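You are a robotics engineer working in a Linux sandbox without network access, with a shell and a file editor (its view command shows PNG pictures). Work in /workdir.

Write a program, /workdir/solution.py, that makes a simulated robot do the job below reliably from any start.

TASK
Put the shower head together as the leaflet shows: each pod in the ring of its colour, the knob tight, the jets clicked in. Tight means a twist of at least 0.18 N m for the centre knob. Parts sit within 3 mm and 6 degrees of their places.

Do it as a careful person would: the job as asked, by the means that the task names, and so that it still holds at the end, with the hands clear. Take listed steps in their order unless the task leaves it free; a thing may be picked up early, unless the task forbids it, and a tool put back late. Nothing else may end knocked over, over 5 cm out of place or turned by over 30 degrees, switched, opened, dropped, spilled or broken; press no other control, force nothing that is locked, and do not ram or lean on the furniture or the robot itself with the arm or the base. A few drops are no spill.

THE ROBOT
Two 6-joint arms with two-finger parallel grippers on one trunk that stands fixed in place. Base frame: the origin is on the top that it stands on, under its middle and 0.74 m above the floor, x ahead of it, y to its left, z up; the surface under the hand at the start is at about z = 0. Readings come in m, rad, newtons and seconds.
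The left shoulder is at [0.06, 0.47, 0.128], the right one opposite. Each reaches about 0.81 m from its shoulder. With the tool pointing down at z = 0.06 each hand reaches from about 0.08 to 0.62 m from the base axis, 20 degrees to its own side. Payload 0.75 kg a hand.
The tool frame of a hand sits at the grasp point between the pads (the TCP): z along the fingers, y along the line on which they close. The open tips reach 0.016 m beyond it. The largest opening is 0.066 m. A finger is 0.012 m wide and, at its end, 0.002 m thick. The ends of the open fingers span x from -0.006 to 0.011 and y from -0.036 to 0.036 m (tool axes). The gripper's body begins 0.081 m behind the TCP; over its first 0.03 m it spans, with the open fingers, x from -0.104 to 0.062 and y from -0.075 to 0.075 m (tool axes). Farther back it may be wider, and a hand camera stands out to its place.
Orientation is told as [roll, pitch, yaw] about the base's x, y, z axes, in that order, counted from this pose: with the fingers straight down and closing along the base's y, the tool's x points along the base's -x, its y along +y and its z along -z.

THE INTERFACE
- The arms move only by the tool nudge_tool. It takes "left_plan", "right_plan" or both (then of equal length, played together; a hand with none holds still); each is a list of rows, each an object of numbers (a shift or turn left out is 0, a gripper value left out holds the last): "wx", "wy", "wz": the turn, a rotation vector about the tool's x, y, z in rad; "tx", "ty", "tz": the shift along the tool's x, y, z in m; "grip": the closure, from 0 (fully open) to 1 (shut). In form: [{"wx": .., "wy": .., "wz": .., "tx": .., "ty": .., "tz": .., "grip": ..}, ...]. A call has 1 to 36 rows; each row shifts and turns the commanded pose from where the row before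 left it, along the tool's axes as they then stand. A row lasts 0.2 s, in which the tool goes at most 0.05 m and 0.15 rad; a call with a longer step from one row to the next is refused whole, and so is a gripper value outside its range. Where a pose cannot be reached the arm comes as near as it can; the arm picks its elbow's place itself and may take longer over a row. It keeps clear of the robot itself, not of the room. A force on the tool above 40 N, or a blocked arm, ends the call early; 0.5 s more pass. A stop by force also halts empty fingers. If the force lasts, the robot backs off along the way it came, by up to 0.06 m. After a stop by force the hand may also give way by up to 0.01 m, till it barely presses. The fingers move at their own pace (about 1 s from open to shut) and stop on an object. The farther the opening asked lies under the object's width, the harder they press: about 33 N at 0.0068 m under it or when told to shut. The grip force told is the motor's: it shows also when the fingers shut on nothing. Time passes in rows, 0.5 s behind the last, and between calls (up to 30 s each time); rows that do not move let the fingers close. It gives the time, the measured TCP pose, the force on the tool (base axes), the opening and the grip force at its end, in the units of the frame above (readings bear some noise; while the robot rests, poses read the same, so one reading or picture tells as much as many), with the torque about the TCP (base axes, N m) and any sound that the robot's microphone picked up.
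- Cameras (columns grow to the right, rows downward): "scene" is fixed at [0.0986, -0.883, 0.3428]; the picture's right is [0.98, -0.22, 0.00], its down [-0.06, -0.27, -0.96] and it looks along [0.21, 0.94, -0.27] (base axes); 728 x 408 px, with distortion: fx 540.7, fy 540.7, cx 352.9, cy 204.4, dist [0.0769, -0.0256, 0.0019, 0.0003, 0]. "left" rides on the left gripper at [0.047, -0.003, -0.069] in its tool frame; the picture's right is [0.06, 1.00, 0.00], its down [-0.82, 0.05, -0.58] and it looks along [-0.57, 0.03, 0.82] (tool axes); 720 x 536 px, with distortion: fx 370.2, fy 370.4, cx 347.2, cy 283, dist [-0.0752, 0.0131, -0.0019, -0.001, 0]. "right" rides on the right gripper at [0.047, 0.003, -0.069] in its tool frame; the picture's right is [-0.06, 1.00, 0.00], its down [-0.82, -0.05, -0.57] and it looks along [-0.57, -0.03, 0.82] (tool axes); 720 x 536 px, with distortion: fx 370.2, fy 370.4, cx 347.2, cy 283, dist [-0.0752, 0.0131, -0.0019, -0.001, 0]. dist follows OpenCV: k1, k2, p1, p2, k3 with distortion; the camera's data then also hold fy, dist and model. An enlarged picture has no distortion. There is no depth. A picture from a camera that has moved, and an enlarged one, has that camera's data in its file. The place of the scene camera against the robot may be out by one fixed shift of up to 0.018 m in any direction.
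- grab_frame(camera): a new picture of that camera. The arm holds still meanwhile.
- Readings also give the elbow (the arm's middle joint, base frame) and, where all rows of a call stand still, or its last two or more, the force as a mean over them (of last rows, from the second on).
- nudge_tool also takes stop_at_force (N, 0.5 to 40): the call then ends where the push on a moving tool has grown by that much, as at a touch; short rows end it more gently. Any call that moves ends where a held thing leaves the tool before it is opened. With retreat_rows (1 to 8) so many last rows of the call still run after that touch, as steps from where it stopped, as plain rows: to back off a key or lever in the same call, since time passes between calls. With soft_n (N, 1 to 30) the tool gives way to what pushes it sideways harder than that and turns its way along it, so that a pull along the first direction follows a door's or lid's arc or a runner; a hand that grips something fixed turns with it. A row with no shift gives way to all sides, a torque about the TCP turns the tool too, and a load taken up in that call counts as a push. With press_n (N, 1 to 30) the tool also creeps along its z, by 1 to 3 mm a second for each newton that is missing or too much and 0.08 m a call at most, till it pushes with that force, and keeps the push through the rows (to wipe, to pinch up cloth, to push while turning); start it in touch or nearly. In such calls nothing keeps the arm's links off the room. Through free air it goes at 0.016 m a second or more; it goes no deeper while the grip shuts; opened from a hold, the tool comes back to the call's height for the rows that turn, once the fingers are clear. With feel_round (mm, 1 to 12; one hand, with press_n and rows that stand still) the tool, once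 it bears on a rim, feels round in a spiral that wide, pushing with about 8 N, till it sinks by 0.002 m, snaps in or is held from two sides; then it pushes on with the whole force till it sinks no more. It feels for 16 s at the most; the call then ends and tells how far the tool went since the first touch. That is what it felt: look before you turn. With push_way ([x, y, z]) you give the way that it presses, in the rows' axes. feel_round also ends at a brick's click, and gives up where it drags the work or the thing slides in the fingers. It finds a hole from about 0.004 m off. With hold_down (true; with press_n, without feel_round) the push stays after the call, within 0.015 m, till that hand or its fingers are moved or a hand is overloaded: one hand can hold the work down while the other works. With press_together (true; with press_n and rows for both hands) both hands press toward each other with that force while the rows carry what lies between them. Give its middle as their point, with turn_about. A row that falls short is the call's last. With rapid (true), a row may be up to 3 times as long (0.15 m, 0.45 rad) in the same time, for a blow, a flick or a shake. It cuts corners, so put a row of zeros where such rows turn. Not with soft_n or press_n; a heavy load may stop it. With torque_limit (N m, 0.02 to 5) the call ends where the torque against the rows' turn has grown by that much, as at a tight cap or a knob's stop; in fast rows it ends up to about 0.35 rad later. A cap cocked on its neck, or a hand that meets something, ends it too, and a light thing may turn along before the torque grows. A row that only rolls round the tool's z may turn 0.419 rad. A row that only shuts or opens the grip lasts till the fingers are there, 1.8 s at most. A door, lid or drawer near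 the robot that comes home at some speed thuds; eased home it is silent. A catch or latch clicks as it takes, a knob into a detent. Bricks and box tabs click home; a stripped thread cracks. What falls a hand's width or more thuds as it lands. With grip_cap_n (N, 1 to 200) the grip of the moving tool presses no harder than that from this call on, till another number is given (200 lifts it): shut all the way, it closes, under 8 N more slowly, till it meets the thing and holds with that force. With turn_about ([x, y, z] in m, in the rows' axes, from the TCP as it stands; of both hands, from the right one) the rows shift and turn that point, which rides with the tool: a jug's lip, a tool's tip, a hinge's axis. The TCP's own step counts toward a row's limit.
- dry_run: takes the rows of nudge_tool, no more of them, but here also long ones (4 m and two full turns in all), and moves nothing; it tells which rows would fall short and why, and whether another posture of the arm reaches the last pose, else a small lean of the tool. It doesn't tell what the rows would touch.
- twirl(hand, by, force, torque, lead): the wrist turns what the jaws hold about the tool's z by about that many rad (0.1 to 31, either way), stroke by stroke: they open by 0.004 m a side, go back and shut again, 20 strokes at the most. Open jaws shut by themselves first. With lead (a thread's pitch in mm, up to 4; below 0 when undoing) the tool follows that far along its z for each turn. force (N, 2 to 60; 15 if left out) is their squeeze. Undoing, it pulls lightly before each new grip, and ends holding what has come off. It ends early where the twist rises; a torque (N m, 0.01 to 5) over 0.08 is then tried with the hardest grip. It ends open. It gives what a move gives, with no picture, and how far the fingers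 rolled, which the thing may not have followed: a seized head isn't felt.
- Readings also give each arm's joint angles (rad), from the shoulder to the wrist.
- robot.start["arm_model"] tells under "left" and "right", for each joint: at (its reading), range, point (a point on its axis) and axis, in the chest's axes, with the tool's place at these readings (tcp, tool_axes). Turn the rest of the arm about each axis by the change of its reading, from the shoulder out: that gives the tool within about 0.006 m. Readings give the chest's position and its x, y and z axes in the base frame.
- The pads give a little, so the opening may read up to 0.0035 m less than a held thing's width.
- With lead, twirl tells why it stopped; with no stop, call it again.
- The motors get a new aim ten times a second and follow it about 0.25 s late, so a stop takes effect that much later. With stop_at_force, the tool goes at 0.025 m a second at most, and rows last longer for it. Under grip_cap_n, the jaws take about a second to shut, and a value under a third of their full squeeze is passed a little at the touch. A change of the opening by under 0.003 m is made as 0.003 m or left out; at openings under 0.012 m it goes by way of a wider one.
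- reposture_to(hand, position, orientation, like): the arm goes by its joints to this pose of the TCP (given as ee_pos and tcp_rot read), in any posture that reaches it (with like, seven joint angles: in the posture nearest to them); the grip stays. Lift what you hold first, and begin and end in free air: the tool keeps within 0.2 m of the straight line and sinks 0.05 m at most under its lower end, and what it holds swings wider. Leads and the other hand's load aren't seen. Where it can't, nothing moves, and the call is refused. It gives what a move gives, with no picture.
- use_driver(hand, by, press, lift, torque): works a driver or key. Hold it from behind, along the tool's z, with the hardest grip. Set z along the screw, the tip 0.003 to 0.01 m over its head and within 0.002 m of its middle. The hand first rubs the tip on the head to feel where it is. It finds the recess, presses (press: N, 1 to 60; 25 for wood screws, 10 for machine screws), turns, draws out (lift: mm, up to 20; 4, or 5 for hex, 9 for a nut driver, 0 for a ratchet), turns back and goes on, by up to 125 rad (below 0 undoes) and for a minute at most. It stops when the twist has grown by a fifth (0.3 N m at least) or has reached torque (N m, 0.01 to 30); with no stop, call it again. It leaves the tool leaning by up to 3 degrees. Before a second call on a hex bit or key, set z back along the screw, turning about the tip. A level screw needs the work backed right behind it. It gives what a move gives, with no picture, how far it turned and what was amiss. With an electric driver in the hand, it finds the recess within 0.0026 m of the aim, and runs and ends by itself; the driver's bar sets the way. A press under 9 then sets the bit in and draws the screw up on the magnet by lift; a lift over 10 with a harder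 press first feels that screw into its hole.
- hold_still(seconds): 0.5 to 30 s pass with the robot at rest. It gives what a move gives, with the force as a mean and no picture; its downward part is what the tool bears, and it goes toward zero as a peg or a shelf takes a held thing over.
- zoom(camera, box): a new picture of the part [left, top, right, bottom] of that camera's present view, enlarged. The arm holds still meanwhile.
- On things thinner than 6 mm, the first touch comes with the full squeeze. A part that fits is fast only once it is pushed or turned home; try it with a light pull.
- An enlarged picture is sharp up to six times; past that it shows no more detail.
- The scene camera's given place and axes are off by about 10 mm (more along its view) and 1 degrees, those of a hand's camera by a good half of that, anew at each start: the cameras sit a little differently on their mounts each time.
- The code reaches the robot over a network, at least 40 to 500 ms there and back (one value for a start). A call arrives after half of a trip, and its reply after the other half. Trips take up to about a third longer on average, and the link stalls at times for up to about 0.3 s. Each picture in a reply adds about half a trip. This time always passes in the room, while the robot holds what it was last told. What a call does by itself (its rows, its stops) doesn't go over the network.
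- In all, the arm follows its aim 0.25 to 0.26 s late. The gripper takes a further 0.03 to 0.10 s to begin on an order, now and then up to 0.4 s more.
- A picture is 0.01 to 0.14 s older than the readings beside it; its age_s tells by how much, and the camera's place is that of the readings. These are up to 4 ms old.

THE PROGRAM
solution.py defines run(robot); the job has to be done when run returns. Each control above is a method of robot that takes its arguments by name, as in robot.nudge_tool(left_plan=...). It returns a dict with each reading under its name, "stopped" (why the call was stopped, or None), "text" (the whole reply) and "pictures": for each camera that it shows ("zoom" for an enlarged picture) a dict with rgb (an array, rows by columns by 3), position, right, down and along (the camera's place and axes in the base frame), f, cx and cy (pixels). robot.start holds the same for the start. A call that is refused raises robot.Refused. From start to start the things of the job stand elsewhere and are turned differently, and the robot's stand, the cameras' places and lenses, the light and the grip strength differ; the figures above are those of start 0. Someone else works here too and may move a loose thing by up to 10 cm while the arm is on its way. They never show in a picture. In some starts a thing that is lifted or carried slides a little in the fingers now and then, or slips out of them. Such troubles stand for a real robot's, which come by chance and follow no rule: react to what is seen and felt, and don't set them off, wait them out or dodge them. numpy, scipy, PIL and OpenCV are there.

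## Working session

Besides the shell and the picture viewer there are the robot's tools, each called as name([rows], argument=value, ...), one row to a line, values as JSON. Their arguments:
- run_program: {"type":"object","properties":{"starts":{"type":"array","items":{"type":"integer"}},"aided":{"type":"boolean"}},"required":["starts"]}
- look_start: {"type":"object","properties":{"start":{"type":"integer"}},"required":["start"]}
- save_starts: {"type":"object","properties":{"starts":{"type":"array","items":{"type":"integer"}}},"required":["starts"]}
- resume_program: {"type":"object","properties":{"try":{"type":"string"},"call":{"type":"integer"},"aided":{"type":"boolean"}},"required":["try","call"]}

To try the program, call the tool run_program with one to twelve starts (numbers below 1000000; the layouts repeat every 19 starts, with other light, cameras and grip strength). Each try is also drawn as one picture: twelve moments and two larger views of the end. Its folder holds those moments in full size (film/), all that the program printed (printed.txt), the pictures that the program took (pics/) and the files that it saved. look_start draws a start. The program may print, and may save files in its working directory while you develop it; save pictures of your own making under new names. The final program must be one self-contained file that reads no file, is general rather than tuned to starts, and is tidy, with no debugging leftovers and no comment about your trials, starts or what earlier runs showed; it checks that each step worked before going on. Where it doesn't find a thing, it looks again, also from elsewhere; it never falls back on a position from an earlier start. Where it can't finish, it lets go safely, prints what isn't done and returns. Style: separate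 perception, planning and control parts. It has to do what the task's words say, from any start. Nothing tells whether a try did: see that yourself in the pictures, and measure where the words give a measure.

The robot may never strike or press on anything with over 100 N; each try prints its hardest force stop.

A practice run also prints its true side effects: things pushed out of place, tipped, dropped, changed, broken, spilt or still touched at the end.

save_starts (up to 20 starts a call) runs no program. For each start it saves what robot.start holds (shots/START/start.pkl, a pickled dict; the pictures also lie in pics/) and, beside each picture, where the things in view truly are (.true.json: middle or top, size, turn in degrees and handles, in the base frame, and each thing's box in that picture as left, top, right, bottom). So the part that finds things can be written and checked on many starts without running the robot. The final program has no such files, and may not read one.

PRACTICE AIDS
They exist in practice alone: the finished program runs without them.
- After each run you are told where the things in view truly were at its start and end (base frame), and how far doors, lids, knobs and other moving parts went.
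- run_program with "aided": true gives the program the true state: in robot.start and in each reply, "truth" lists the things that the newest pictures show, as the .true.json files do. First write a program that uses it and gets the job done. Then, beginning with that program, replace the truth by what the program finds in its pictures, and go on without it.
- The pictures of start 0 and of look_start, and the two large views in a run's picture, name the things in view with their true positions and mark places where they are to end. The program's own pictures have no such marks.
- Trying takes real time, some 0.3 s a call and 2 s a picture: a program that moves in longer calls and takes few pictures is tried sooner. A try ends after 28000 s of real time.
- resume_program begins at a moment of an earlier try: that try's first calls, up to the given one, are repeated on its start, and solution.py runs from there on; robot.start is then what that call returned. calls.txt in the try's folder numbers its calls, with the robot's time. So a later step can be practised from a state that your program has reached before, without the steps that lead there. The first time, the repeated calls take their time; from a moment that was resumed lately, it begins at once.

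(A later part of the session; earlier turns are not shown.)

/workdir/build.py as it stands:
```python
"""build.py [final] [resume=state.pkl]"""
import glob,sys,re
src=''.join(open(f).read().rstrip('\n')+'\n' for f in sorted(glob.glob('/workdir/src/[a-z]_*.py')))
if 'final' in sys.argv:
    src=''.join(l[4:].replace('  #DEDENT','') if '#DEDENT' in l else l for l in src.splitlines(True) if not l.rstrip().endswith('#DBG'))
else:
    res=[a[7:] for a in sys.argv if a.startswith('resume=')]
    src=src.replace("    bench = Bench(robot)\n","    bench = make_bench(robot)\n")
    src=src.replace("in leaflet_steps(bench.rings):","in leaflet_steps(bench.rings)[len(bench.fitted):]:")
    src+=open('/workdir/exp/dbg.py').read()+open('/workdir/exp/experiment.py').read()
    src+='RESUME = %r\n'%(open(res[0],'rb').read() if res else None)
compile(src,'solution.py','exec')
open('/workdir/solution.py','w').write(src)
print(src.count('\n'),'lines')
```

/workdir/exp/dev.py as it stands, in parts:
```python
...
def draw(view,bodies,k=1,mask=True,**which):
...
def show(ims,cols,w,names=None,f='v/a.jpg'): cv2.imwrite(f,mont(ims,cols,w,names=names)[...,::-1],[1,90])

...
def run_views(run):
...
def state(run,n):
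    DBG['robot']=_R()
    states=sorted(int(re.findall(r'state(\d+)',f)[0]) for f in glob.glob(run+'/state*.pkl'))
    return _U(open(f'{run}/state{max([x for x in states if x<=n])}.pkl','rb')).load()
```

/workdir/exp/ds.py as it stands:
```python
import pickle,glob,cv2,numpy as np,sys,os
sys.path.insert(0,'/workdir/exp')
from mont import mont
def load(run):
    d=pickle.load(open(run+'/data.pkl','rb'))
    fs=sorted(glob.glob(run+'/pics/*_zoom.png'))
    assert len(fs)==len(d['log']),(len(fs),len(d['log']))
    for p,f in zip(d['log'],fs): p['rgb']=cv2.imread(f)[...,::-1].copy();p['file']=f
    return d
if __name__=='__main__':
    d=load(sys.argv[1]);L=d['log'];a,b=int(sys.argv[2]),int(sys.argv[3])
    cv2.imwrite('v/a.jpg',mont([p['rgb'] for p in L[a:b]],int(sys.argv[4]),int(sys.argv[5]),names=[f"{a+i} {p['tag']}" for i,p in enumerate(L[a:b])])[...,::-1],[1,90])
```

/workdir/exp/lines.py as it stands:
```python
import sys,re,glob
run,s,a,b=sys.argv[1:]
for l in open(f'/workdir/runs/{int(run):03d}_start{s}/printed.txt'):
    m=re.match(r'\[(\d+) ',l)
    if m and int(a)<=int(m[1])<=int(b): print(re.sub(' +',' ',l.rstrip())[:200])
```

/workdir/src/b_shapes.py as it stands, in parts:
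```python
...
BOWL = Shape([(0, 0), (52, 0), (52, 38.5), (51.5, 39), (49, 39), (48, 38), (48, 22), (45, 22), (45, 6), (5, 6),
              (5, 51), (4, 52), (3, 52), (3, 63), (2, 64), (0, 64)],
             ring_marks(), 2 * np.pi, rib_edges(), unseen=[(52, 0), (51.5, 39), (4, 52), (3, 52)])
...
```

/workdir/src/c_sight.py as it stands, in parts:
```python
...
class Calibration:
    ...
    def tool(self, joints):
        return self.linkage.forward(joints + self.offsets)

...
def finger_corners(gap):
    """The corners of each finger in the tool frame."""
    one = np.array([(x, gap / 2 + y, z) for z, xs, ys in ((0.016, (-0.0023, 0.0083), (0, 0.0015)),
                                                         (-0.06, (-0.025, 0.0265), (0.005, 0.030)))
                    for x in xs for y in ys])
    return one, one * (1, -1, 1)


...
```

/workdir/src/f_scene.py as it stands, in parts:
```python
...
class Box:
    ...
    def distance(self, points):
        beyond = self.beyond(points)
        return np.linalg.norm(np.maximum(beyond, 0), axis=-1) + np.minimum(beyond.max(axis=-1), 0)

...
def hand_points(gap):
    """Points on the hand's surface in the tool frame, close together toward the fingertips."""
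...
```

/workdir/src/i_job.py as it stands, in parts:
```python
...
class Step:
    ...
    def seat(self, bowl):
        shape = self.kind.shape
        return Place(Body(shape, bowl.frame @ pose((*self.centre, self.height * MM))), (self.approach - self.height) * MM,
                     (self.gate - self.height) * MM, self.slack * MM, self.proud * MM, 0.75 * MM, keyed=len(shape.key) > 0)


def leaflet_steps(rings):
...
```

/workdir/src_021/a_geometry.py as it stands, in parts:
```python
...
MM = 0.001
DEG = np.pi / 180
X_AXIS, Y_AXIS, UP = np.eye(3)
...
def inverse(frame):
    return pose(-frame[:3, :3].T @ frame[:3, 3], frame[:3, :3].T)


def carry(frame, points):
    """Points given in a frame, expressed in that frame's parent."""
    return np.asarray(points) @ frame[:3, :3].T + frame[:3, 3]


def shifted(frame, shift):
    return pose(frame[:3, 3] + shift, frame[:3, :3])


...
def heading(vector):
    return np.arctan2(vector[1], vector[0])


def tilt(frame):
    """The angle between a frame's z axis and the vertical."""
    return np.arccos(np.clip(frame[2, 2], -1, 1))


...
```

```bash
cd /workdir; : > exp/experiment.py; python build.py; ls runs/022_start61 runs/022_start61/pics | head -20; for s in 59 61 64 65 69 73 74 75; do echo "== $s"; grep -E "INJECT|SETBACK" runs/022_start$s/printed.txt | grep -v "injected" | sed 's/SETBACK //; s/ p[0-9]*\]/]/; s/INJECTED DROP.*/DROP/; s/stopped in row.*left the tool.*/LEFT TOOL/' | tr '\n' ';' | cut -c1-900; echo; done
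```

```text
2393 lines
runs/022_start61:
calls.txt
film
film.png
pics
printed.txt
solution.py
start.pkl
state95.pkl
views.pkl

runs/022_start61/pics:
000_left.json
000_left.png
000_right.json
000_right.png
000_scene.json
000_scene.png
006_zoom.json
006_zoom.png
== 59
[103] it is no longer where it was;[194] DROP;[227] the fingers met something;[384] DROP;[434] DROP;[453] the fingers met something;[469] the fingers met something;[523] the hand met something;[564] it is not seen in its seat;[956] DROP;[987] the fingers missed it;[1003] the fingers missed it;

== 61
[114] DROP;[143] the fingers met something;[162] the fingers met something;[182] the fingers met something;[207] LEFT TOOL;[337] it is nowhere to be seen;

== 64
[111] DROP;[246] DROP;[363] DROP;[385] the fingers met something;[406] the fingers met something;[429] the fingers missed it;[853] it is no longer where it was;[913] DROP;

== 65
[110] DROP;[315] DROP;[384] it is no longer where it was;[449] DROP;[816] DROP;

== 69
[112] DROP;[133] the fingers met something;[150] the fingers met something;[169] the fingers met something;[186] the fingers met something;[204] the fingers met something;[221] the fingers met something;[238] the fingers met something;[330] it is not seen in its seat;[465] DROP;[520] DROP;[540] the fingers met something;[557] the fingers met something;[573] the hand met something;[588] the hand met something;[603] the fingers met something;[623] the fingers met something;[637] the hand met something;[659] the fingers met something;[675] the fingers met something;[692] the fingers met something;[707] the hand met something;[721] the hand met something;[737] the fingers met something;

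== 73
[135] DROP;[249] DROP;[379] DROP;[398] the fingers met something;[414] the fingers met something;[431] the fingers met something;[452] the fingers met something;[471] the fingers met something;[493] the fingers missed it;[582] the hand met something;[949] DROP;

== 74
[132] DROP;[309] DROP;[472] DROP;[812] DROP;

== 75
[109] DROP;[128] the fingers met something;[144] the fingers met something;[297] DROP;[352] DROP;[811] DROP;
```

```bash
cd /workdir; python exp/lines.py 22 59 505 580 | cut -c1-170; echo; python exp/lines.py 22 73 565 600 | cut -c1-170; echo;  python exp/lines.py 22 69 300 345 | cut -c1-170
```

```text
[509 p148] inspect right brown pod score 0.89 col 0.93 [ 320.11 -150.66 18.36] tilt 0.4 | truth off [-4.89 -2.66 -1.64] tilt 0 bear -0.0
[509 p148] errand right SEAT merit -1.9 open 36 psi 0 slant 0 t=1845
[511 p149] hover 0.59 0.89 [0. 0.4 0. ] [ 0.15 -0.03 -0.62]
[513 p149] line_up [ 1.73 1.87 -0.61] yaw 0.13 elbow 1.53
[514 p149] line_up [ 0.38 -0.3 0.19] yaw 0.13 elbow 1.54
[516 p149] closed in [ 0.67 -0.19 0.25] [0.4, 0.1, 1.0]
[517 p149] gap 20.4 22.0 32.6 [ 0.27 -0.2 -0.95]
[520 p150] in hand 0.86 [ 5.03 0. 15.55] -> [ 4.74 -0.18 16.2 ] axis [ 0.02 -0. -57.3 ] -> [ -0.44 0.27 -57.29]
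[522 p150] line_up [ 3.24 2.37 11.91] yaw 0.34 elbow 1.02
[523 p150] SETBACK the hand met something
[534 p152] inspect right brown pod score 0.79 col 0.81 [ 321.2 -150. 18.61] tilt 1.0 | truth off [-4.8 -3. -1.39] tilt 0 bear 0.1
[534 p152] errand right SEAT merit -1.9 open 36 psi 0 slant 1 t=1933
[536 p153] hover 0.63 0.89 [0. 0. 0.] [ 0.19 0.21 -0.88]
[538 p153] line_up [1. 1.02 0.8 ] yaw -0.13 elbow 1.51
[539 p153] line_up [ 0.18 0.84 -0.05] yaw 0.14 elbow 1.52
[541 p153] closed in [-0.11 0.46 1.18] [1.4, 1.0, 1.1]
[542 p153] gap 20.4 22.0 33.2 [-0.51 0.06 -0.22]
[545 p154] in hand 0.85 [ 5.06 0. 16.28] -> [ 4.26 -0.16 17.05] axis [ -0.15 -0. -57.3 ] -> [ 0.01 0.03 -57.3 ]
[547 p154] line_up [2.69 3.13 6.13] yaw -0.08 elbow 1.03
[548 p154] line_up [-0.02 2.27 3.97] yaw 0.20 elbow 1.04
[549 p154] line_up [0.85 0.95 2.64] yaw 0.19 elbow 1.05
[550 p154] line_up [1.49 0.7 0.4 ] yaw 0.34 elbow 1.06
[551 p154] line_up [ 0.15 -0.55 0.09] yaw 0.19 elbow 1.06
[552 p155] in hand 0.62 [ 4.26 -0.16 17.05] -> [8.7 0.29 9.38] axis [ 0.01 0.03 -57.3 ] -> [-28.64 -1.08 -49.61]
[553 p155] sunk [-1.37 1.71 5.84] [-1.2, 2.0, 9.7]
[554 p155] sunk [-1.34 3.49 4.05] [-2.1, 0.1, 18.8]
[555 p155] pushed [-2.47 0.97 4.08] [2.4, 5.0, 9.9]
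[556 p155] rocked [-2.83 -0.75 4.23] [0.4, 2.2, 6.4]
[557 p155] rocked [-2.07 -1.9 3.95] [0.5, 1.2, 5.5]
[564 p157] bowl [0.69 0.66] [-0.07 -1.13 -0.33] [-0.99 -1.03] [0.61 0.58] heading -1.65
[564 p157] seat check brown pod score 0.26 col 0.86 [ 411.3 -105.92 24.57] tilt 3.2 | truth off [-2.7 -3.92 -5.43] tilt 38
[564 p157] off seat [ 1.17 -0.47 0.87] 3.54
[564 p157] SETBACK it is not seen in its seat
[570 p160] inspect right brown pod score 0.83 col 0.73 [ 410.2 -107.22 28.43] tilt 38.3 | truth off [-3.8 -5.22 -1.57] tilt 38 bear -0.4
[570 p160] errand right to [ 320.05 -149.95 18.38] tilt 0 merit -4.1 open 36 psi 15 slant 23 t=2133
[572 p161] hover 0.58 0.90 [-0.6 1. 0. ] [ 0.29 -0.17 -0.61]
[574 p161] line_up [1.22 1.56 2.22] yaw 0.09 elbow 0.44
[575 p161] line_up [ 0.4 -1.27 -6.05] yaw 0.05 elbow 0.48
[577 p161] line_up [-0.65 -1.68 -4.94] yaw -0.21 elbow 0.47
[579 p161] line_up [ 1.02 -0.67 -3.08] yaw 0.14 elbow 0.45

[565 p148] gap 20.5 22.0 32.3 [-0.78 0.35 0.39]
[568 p149] in hand 0.83 [ 4.76 0. 16.89] -> [ 4.83 0.15 16.94] axis [ -0.07 -0. -57.3 ] -> [ 0.12 -0.09 -57.3 ]
[570 p149] line_up [1.85 2.25 7.99] yaw -0.14 elbow 0.98
[571 p149] line_up [1.6 2.61 7.57] yaw 0.13 elbow 0.99
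[572 p149] line_up [0.12 2.23 7.35] yaw 0.28 elbow 1.00
[573 p149] line_up [1.29 1.26 7.44] yaw 0.10 elbow 1.00
[574 p149] line_up [1.16 1.38 7.42] yaw 0.32 elbow 1.01
[575 p149] line_up [1.3 1.29 7.41] yaw 0.14 elbow 1.01
[576 p149] line_up [0.6 0.87 7.19] yaw 0.52 elbow 1.02
[577 p150] in hand 0.80 [ 4.83 0.15 16.94] -> [ 5.53 0.17 16.23] axis [ 0.12 -0.09 -57.3 ] -> [ -9.71 -0.53 -56.46]
[579 p151] in hand 0.88 [ 5.53 0.17 16.23] -> [ 5.63 0.16 16.02] axis [ -9.71 -0.53 -56.46] -> [ -9.85 -0.49 -56.44]
[581 p151] line_up [2.28 2.53 8.11] yaw -0.37 elbow 0.82
[582 p151] SETBACK the hand met something
[593 p153] inspect right brown pod score 0.89 col 0.95 [ 349.95 -299.77 24.33] tilt 0.5 | truth off [0.95 1.23 4.33] tilt 0 bear 0.2
[593 p153] errand right SEAT merit -2.1 open 36 psi 0 slant 1 t=2457
[595 p154] hover 0.63 0.90 [0. 0. 0.] [ 0.29 0.02 -0.53]
[597 p154] line_up [ 1.07 -0.03 0.18] yaw 0.09 elbow 1.86
[599 p154] closed in [2.11 0.56 1.2 ] [0.7, 0.3, 1.6]
[600 p154] gap 20.5 22.0 31.9 [1.89 0.16 0.8 ]

[301 p89] inspect right flow limiter score 0.83 col 0.88 [ 290.7 -150.3 19.89] tilt 0.3 | truth off [-3.3 -3.3 -0.11] tilt 0 bear -0.2
[301 p89] errand right SEAT merit -0.9 open 28 psi 0 slant 0 t=1475
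[303 p90] hover 0.60 0.88 [0.4 0. 0. ] [-0.09 0.11 -0.12]
[305 p90] line_up [ 0.69 1.68 -0.92] yaw -0.30 elbow 1.62
[306 p90] line_up [-0.33 0.38 0.09] yaw 0.34 elbow 1.62
[308 p90] closed in [0.22 1.06 1. ] [0.7, 0.5, 1.4]
[309 p90] gap 12.5 14.0 33.0 [1.17 1.08 0.87]
[312 p91] in hand 0.80 [ 4.33 0. 17.37] -> [ 3.82 -0.49 17.56] axis [ -0.17 -0. -57.3 ] -> [ -0.52 -1.02 -57.28]
[314 p91] line_up [1.26 1.35 0.26] yaw -0.10 elbow 0.99
[315 p91] line_up [0.36 0.96 0.57] yaw -0.22 elbow 1.00
[316 p91] line_up [-1.05 -0.66 -3.42] yaw -0.40 elbow 1.00
[317 p91] line_up [1.36 0.72 2.17] yaw 0.01 elbow 0.99
[318 p91] line_up [0.68 1.75 0.24] yaw -0.10 elbow 0.99
[319 p91] line_up [1.51 0.75 1.15] yaw -0.10 elbow 0.99
[320 p91] line_up [-0.24 0.46 -0.08] yaw 0.03 elbow 1.01
[321 p92] in hand 0.83 [ 3.82 -0.49 17.56] -> [ 3.92 -0.52 17.39] axis [ -0.52 -1.02 -57.28] -> [ -0.54 -0.63 -57.29]
[322 p92] sunk [0.74 0.69 1.73] [1.1, 0.3, 1.2]
[323 p92] pushed [ 0.04 0.48 -0.32] [0.8, 0.7, 6.1]
[330 p94] bowl [0.7 0.65] [ 0.41 0.82 -0.11] [0.18 0.04] [0.76 0.65] heading -0.24
[330 p94] seat check flow limiter score 0.33 col 0.86 [382.99 -73.23 26.89] tilt 7.9 | truth off [-2.01 -4.23 -1.11] tilt 20
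[330 p94] off seat [-2.22 -0.21 1.65] 7.69
[330 p94] SETBACK it is not seen in its seat
[336 p97] inspect right flow limiter score 0.67 col 0.82 [383.75 -72.95 27.21] tilt 27.3 | truth off [-1.25 -3.95 -0.79] tilt 20 bear -1.2
[336 p97] errand right to [ 320.05 -149.97 19.88] tilt 0 merit -6.7 open 28 psi 40 slant 15 t=1605
[338 p98] hover 0.52 0.73 [0. 0.2 0. ] [0.18 0.2 0.3 ]
[340 p98] line_up [1.96 1.41 0.86] yaw 0.11 elbow 0.89
[341 p98] line_up [-0.75 -0.69 -1.77] yaw 0.25 elbow 0.92
[345 p98] closed in [-0.03 -1.27 -0.36] [1.1, 0.6, 0.7]
```

```bash
cd /workdir; cat > exp/u24.py <<'E'
exec(open('/workdir/exp/dev.py').read())
def dense(gap):
    bl=np.array([((1-u)*(1-v),(1-u)*v,u*(1-v),u*v) for u in np.linspace(0,1,41) for v in np.linspace(0,1,15)])
    return np.vstack([bl@(c[:4]+(c[4:]-c[:4])*s) for c in finger_corners(gap) for s in np.linspace(0,1,70)])
if __name__=='__main__':
  ims=[]
  for run,n,k in (('runs/022_start59',520,150),('runs/022_start59',545,154),('runs/022_start59',552,155),('runs/022_start73',568,149),('runs/022_start73',577,150),('runs/022_start73',579,151)):
    g=run_views(run);b=state(run,n);v=g(k);step=leaflet_steps(b.rings)[len(b.fitted)];seat=step.seat(b.bowl)
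    T=v.tool.copy();T[:3,3]+=seat.body.middle-carry(T,np.array([4.7,0,16.5])*MM)
    L=inverse(b.bowl.frame)@T
    print(run,k,'closing heading %.0f'%(heading(L[:3,1])/DEG),'x heading %.0f'%(heading(L[:3,0])/DEG),'slant %.0f'%(180-tilt(T)/DEG),step.centre)
    for gap in (29*MM,20.5*MM):
      for h in (0,10,20):
        P=carry(shifted(L,UP*h*MM),dense(gap));d=BOWL.distance(P)
        print('   gap %.0f h %d sparse %.1f dense %.1f at'%(gap/MM,h,BOWL.distance(carry(shifted(L,UP*h*MM),hand_points(gap))).min()/MM,d.min()/MM),P[d.argmin()]/MM)
    ims.append(draw(v,[b.bowl]))
  show(ims,3,560)
E
python exp/u24.py
```

```text
runs/022_start59 150 closing heading 175 x heading -95 slant 1 (np.float64(-1.775737858763662e-18), np.float64(-0.029))
   gap 29 h 0 sparse 2.0 dense 1.3 at [ 24.28 -40.19  38.79]
   gap 29 h 10 sparse 5.3 dense 5.1 at [ 21.15 -37.89  39.97]
   gap 29 h 20 sparse 8.7 dense 8.8 at [ 18.01 -35.59  41.14]
   gap 20 h 0 sparse 4.0 dense 3.5 at [ 20.04 -39.85  38.79]
   gap 20 h 10 sparse 7.3 dense 7.1 at [ 17.3  -37.84  41.07]
   gap 20 h 20 sparse 10.7 dense 10.7 at [ 13.78 -35.25  41.14]
runs/022_start59 154 closing heading -180 x heading -90 slant 1 (np.float64(-1.775737858763662e-18), np.float64(-0.029))
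   gap 29 h 0 sparse 3.0 dense 2.3 at [-25.08 -38.34  38.76]
   gap 29 h 10 sparse 6.4 dense 6.1 at [-22.19 -36.52  41.05]
   gap 29 h 20 sparse 9.7 dense 9.7 at [-18.47 -34.19  41.12]
   gap 20 h 0 sparse 4.6 dense 4.4 at [-21.24 -38.59  39.87]
   gap 20 h 10 sparse 8.1 dense 8.0 at [-17.94 -36.51  41.05]
   gap 20 h 20 sparse 11.5 dense 11.4 at [-14.63 -34.44  42.23]
runs/022_start59 155 closing heading -180 x heading -90 slant 1 (np.float64(-1.775737858763662e-18), np.float64(-0.029))
   gap 29 h 0 sparse 2.3 dense 1.7 at [-25.26 -38.9   38.36]
   gap 29 h 10 sparse 5.8 dense 5.6 at [-22.3  -36.94  40.7 ]
   gap 29 h 20 sparse 9.4 dense 9.4 at [-18.93 -34.69  41.95]
   gap 20 h 0 sparse 4.0 dense 3.7 at [-21.43 -39.15  39.5 ]
   gap 20 h 10 sparse 7.6 dense 7.5 at [-18.06 -36.91  40.75]
   gap 20 h 20 sparse 11.2 dense 11.1 at [-14.68 -34.66  41.99]
runs/022_start73 149 closing heading 178 x heading -92 slant 1 (np.float64(-1.775737858763662e-18), np.float64(-0.029))
   gap 29 h 0 sparse 2.5 dense 1.7 at [ 24.73 -39.27  38.74]
   gap 29 h 10 sparse 5.9 dense 5.5 at [ 21.5  -37.07  39.92]
   gap 29 h 20 sparse 9.1 dense 9.2 at [ 18.67 -35.15  42.21]
   gap 20 h 0 sparse 4.2 dense 3.9 at [ 20.89 -39.38  39.85]
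   gap 20 h 10 sparse 7.6 dense 7.5 at [ 17.66 -37.18  41.03]
   gap 20 h 20 sparse 11.1 dense 11.0 at [ 14.43 -34.98  42.21]
runs/022_start73 150 closing heading 178 x heading -92 slant 2 (np.float64(-1.775737858763662e-18), np.float64(-0.029))
   gap 29 h 0 sparse 2.1 dense 1.7 at [-26.36 -38.52  39.01]
   gap 29 h 10 sparse 5.8 dense 5.6 at [ 21.19 -37.21  40.27]
   gap 29 h 20 sparse 9.4 dense 9.4 at [ 18.16 -34.83  41.43]
   gap 20 h 0 sparse 3.8 dense 3.7 at [-22.11 -38.64  39.11]
   gap 20 h 10 sparse 7.6 dense 7.5 at [ 17.33 -37.39  41.27]
   gap 20 h 20 sparse 11.1 dense 11.1 at [ 14.29 -35.01  42.43]
runs/022_start73 151 closing heading -1 x heading 89 slant 10 (np.float64(-1.775737858763662e-18), np.float64(-0.029))
   gap 29 h 0 sparse 2.1 dense 2.1 at [ 24.25 -39.06  38.31]
   gap 29 h 10 sparse 4.9 dense 4.9 at [ 20.89 -37.91  39.21]
   gap 29 h 20 sparse 7.6 dense 7.6 at [ 17.53 -36.76  40.11]
   gap 20 h 0 sparse 4.3 dense 4.1 at [ 20.43 -39.1   39.49]
   gap 20 h 10 sparse 6.8 dense 6.8 at [ 17.06 -37.95  40.39]
   gap 20 h 20 sparse 9.3 dense 9.3 at [ 13.08 -36.66  40.15]
```

View /workdir/v/a.jpg

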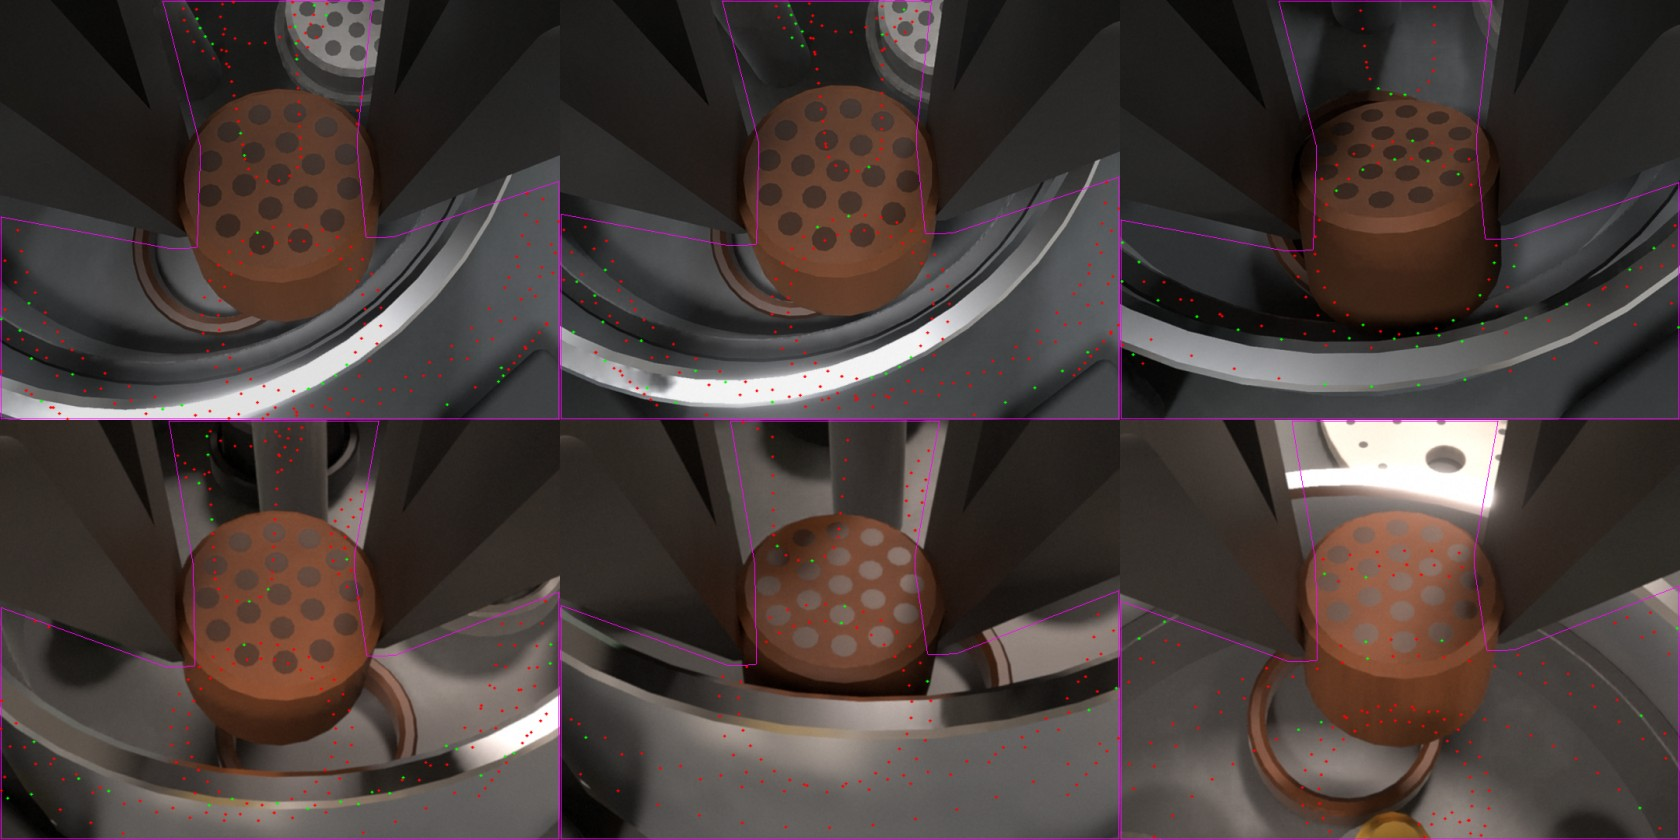

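```bash
cd /workdir && cat exp/u24.py && cat exp/dev.py && wc -l src/*.py
```

```text
exec(open('/workdir/exp/dev.py').read())
def dense(gap):
    bl=np.array([((1-u)*(1-v),(1-u)*v,u*(1-v),u*v) for u in np.linspace(0,1,41) for v in np.linspace(0,1,15)])
    return np.vstack([bl@(c[:4]+(c[4:]-c[:4])*s) for c in finger_corners(gap) for s in np.linspace(0,1,70)])
if __name__=='__main__':
  ims=[]
  for run,n,k in (('runs/022_start59',520,150),('runs/022_start59',545,154),('runs/022_start59',552,155),('runs/022_start73',568,149),('runs/022_start73',577,150),('runs/022_start73',579,151)):
    g=run_views(run);b=state(run,n);v=g(k);step=leaflet_steps(b.rings)[len(b.fitted)];seat=step.seat(b.bowl)
    T=v.tool.copy();T[:3,3]+=seat.body.middle-carry(T,np.array([4.7,0,16.5])*MM)
    L=inverse(b.bowl.frame)@T
    print(run,k,'closing heading %.0f'%(heading(L[:3,1])/DEG),'x heading %.0f'%(heading(L[:3,0])/DEG),'slant %.0f'%(180-tilt(T)/DEG),step.centre)
    for gap in (29*MM,20.5*MM):
      for h in (0,10,20):
        P=carry(shifted(L,UP*h*MM),dense(gap));d=BOWL.distance(P)
        print('   gap %.0f h %d sparse %.1f dense %.1f at'%(gap/MM,h,BOWL.distance(carry(shifted(L,UP*h*MM),hand_points(gap))).min()/MM,d.min()/MM),P[d.argmin()]/MM)
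    ims.append(draw(v,[b.bowl]))
  show(ims,3,560)
import sys,glob,time,pickle,os
sys.path.insert(0,'/workdir/exp')
for _f in sorted(glob.glob('/workdir/src/[a-z]_*.py')): exec(compile(open(_f).read(),_f,'exec'))
exec(open('/workdir/exp/dbg.py').read())
from ds import load,mont
np.set_printoptions(precision=2,suppress=True,linewidth=200)
RUNS=['runs/006_start14']+['runs/007_start%d'%k for k in(0,1,2,3,5,9,11,13,15,16)]
def cals(d):
    return {h:Calibration(Linkage(d['start']['arm_model'][h],np.array(d['start']['chest position'])),d['mount'][h]) for h in('left','right')}
def views(d,C,tag,side=None):
    out=[]
    for p in d['log']:
        if p['tag']==tag and side in(None,p['side']):
            v=View(p,C[p['side']],p['gap']);v.p=p;v.rgb=p['rgb'];out.append(v)
    return out
def truth(p,name,near=None):
    t=[t for t in p['truth'] if t['name']==name]
    if not t: return None
    return t[0] if near is None else min(t,key=lambda t:apart(t['centre'],near))
def draw(view,bodies,k=1,mask=True,**which):
    im=cv2.resize(view.rgb,None,fx=k,fy=k,interpolation=cv2.INTER_CUBIC)
    if mask:
        c,_=cv2.findContours(cv2.resize(view.open,None,fx=k,fy=k,interpolation=0),cv2.RETR_LIST,cv2.CHAIN_APPROX_SIMPLE);cv2.drawContours(im,c,-1,(255,0,255),1)
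    for b in bodies:
        m=match(b,view,0.3*MM,**which)
        for (u,v),w in zip((view.project(carry(b.frame,m.points))+.5)*k-.5,m.worth):
            cv2.circle(im,(int(u*16),int(v*16)),20,(0,255,0) if w>0.4 else (255,0,0),-1,cv2.LINE_AA,4)
    return im
def show(ims,cols,w,names=None,f='v/a.jpg'): cv2.imwrite(f,mont(ims,cols,w,names=names)[...,::-1],[1,90])

def calibrated(r):
    d=load(r);C=cals(d);o=pickle.load(open('/workdir/exp/cals.pkl','rb'))[r]
    for h in C: C[h].errors=o['err'][h]
    d['off']=carry(o['plates']['spray plate'],SPRAY_PLATE.middle)-truth(d['log'][12],'spray plate')['centre'];d['plates']=o['plates']
    return d,C
def run_views(run):
    st=pickle.load(open(run+'/start.pkl','rb'));P=[]
    with open(run+'/views.pkl','rb') as f:
        while True:
            try: P.append(pickle.load(f))
            except EOFError: break
    fs=sorted(glob.glob(run+'/pics/*_zoom.png'),key=lambda f:int(os.path.basename(f).split('_')[0]))
    L={h:Linkage(st['arm_model'][h],np.array(st['chest position'])) for h in('left','right')};C={}
    def get(k,shared=False):
        """picture number as logged (p26 -> 26)"""
        p=P[k-1];p['rgb']=cv2.imread(fs[k-1])[...,::-1].copy()
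        c=C.get(p['side']) if shared else None
        if c is None:
            c=Calibration(L[p['side']],p['mount']);c.errors=p['errors'].copy()
            if shared: C[p['side']]=c
        v=View(p,c,p['gap']);v.p=p;v.rgb=p['rgb'];return v
    get.n=len(P);get.files=len(fs);get.P=P;get.L=L
    return get
class _R: _n=0
def state(run,n):
    DBG['robot']=_R()
    states=sorted(int(re.findall(r'state(\d+)',f)[0]) for f in glob.glob(run+'/state*.pkl'))
    return _U(open(f'{run}/state{max([x for x in states if x<=n])}.pkl','rb')).load()
   156 src/a_geometry.py
   154 src/b_shapes.py
   386 src/c_sight.py
    63 src/d_calib.py
   270 src/e_search.py
   154 src/f_scene.py
   321 src/g_plan.py
   236 src/h_arm.py
   594 src/i_job.py
  2334 total
```

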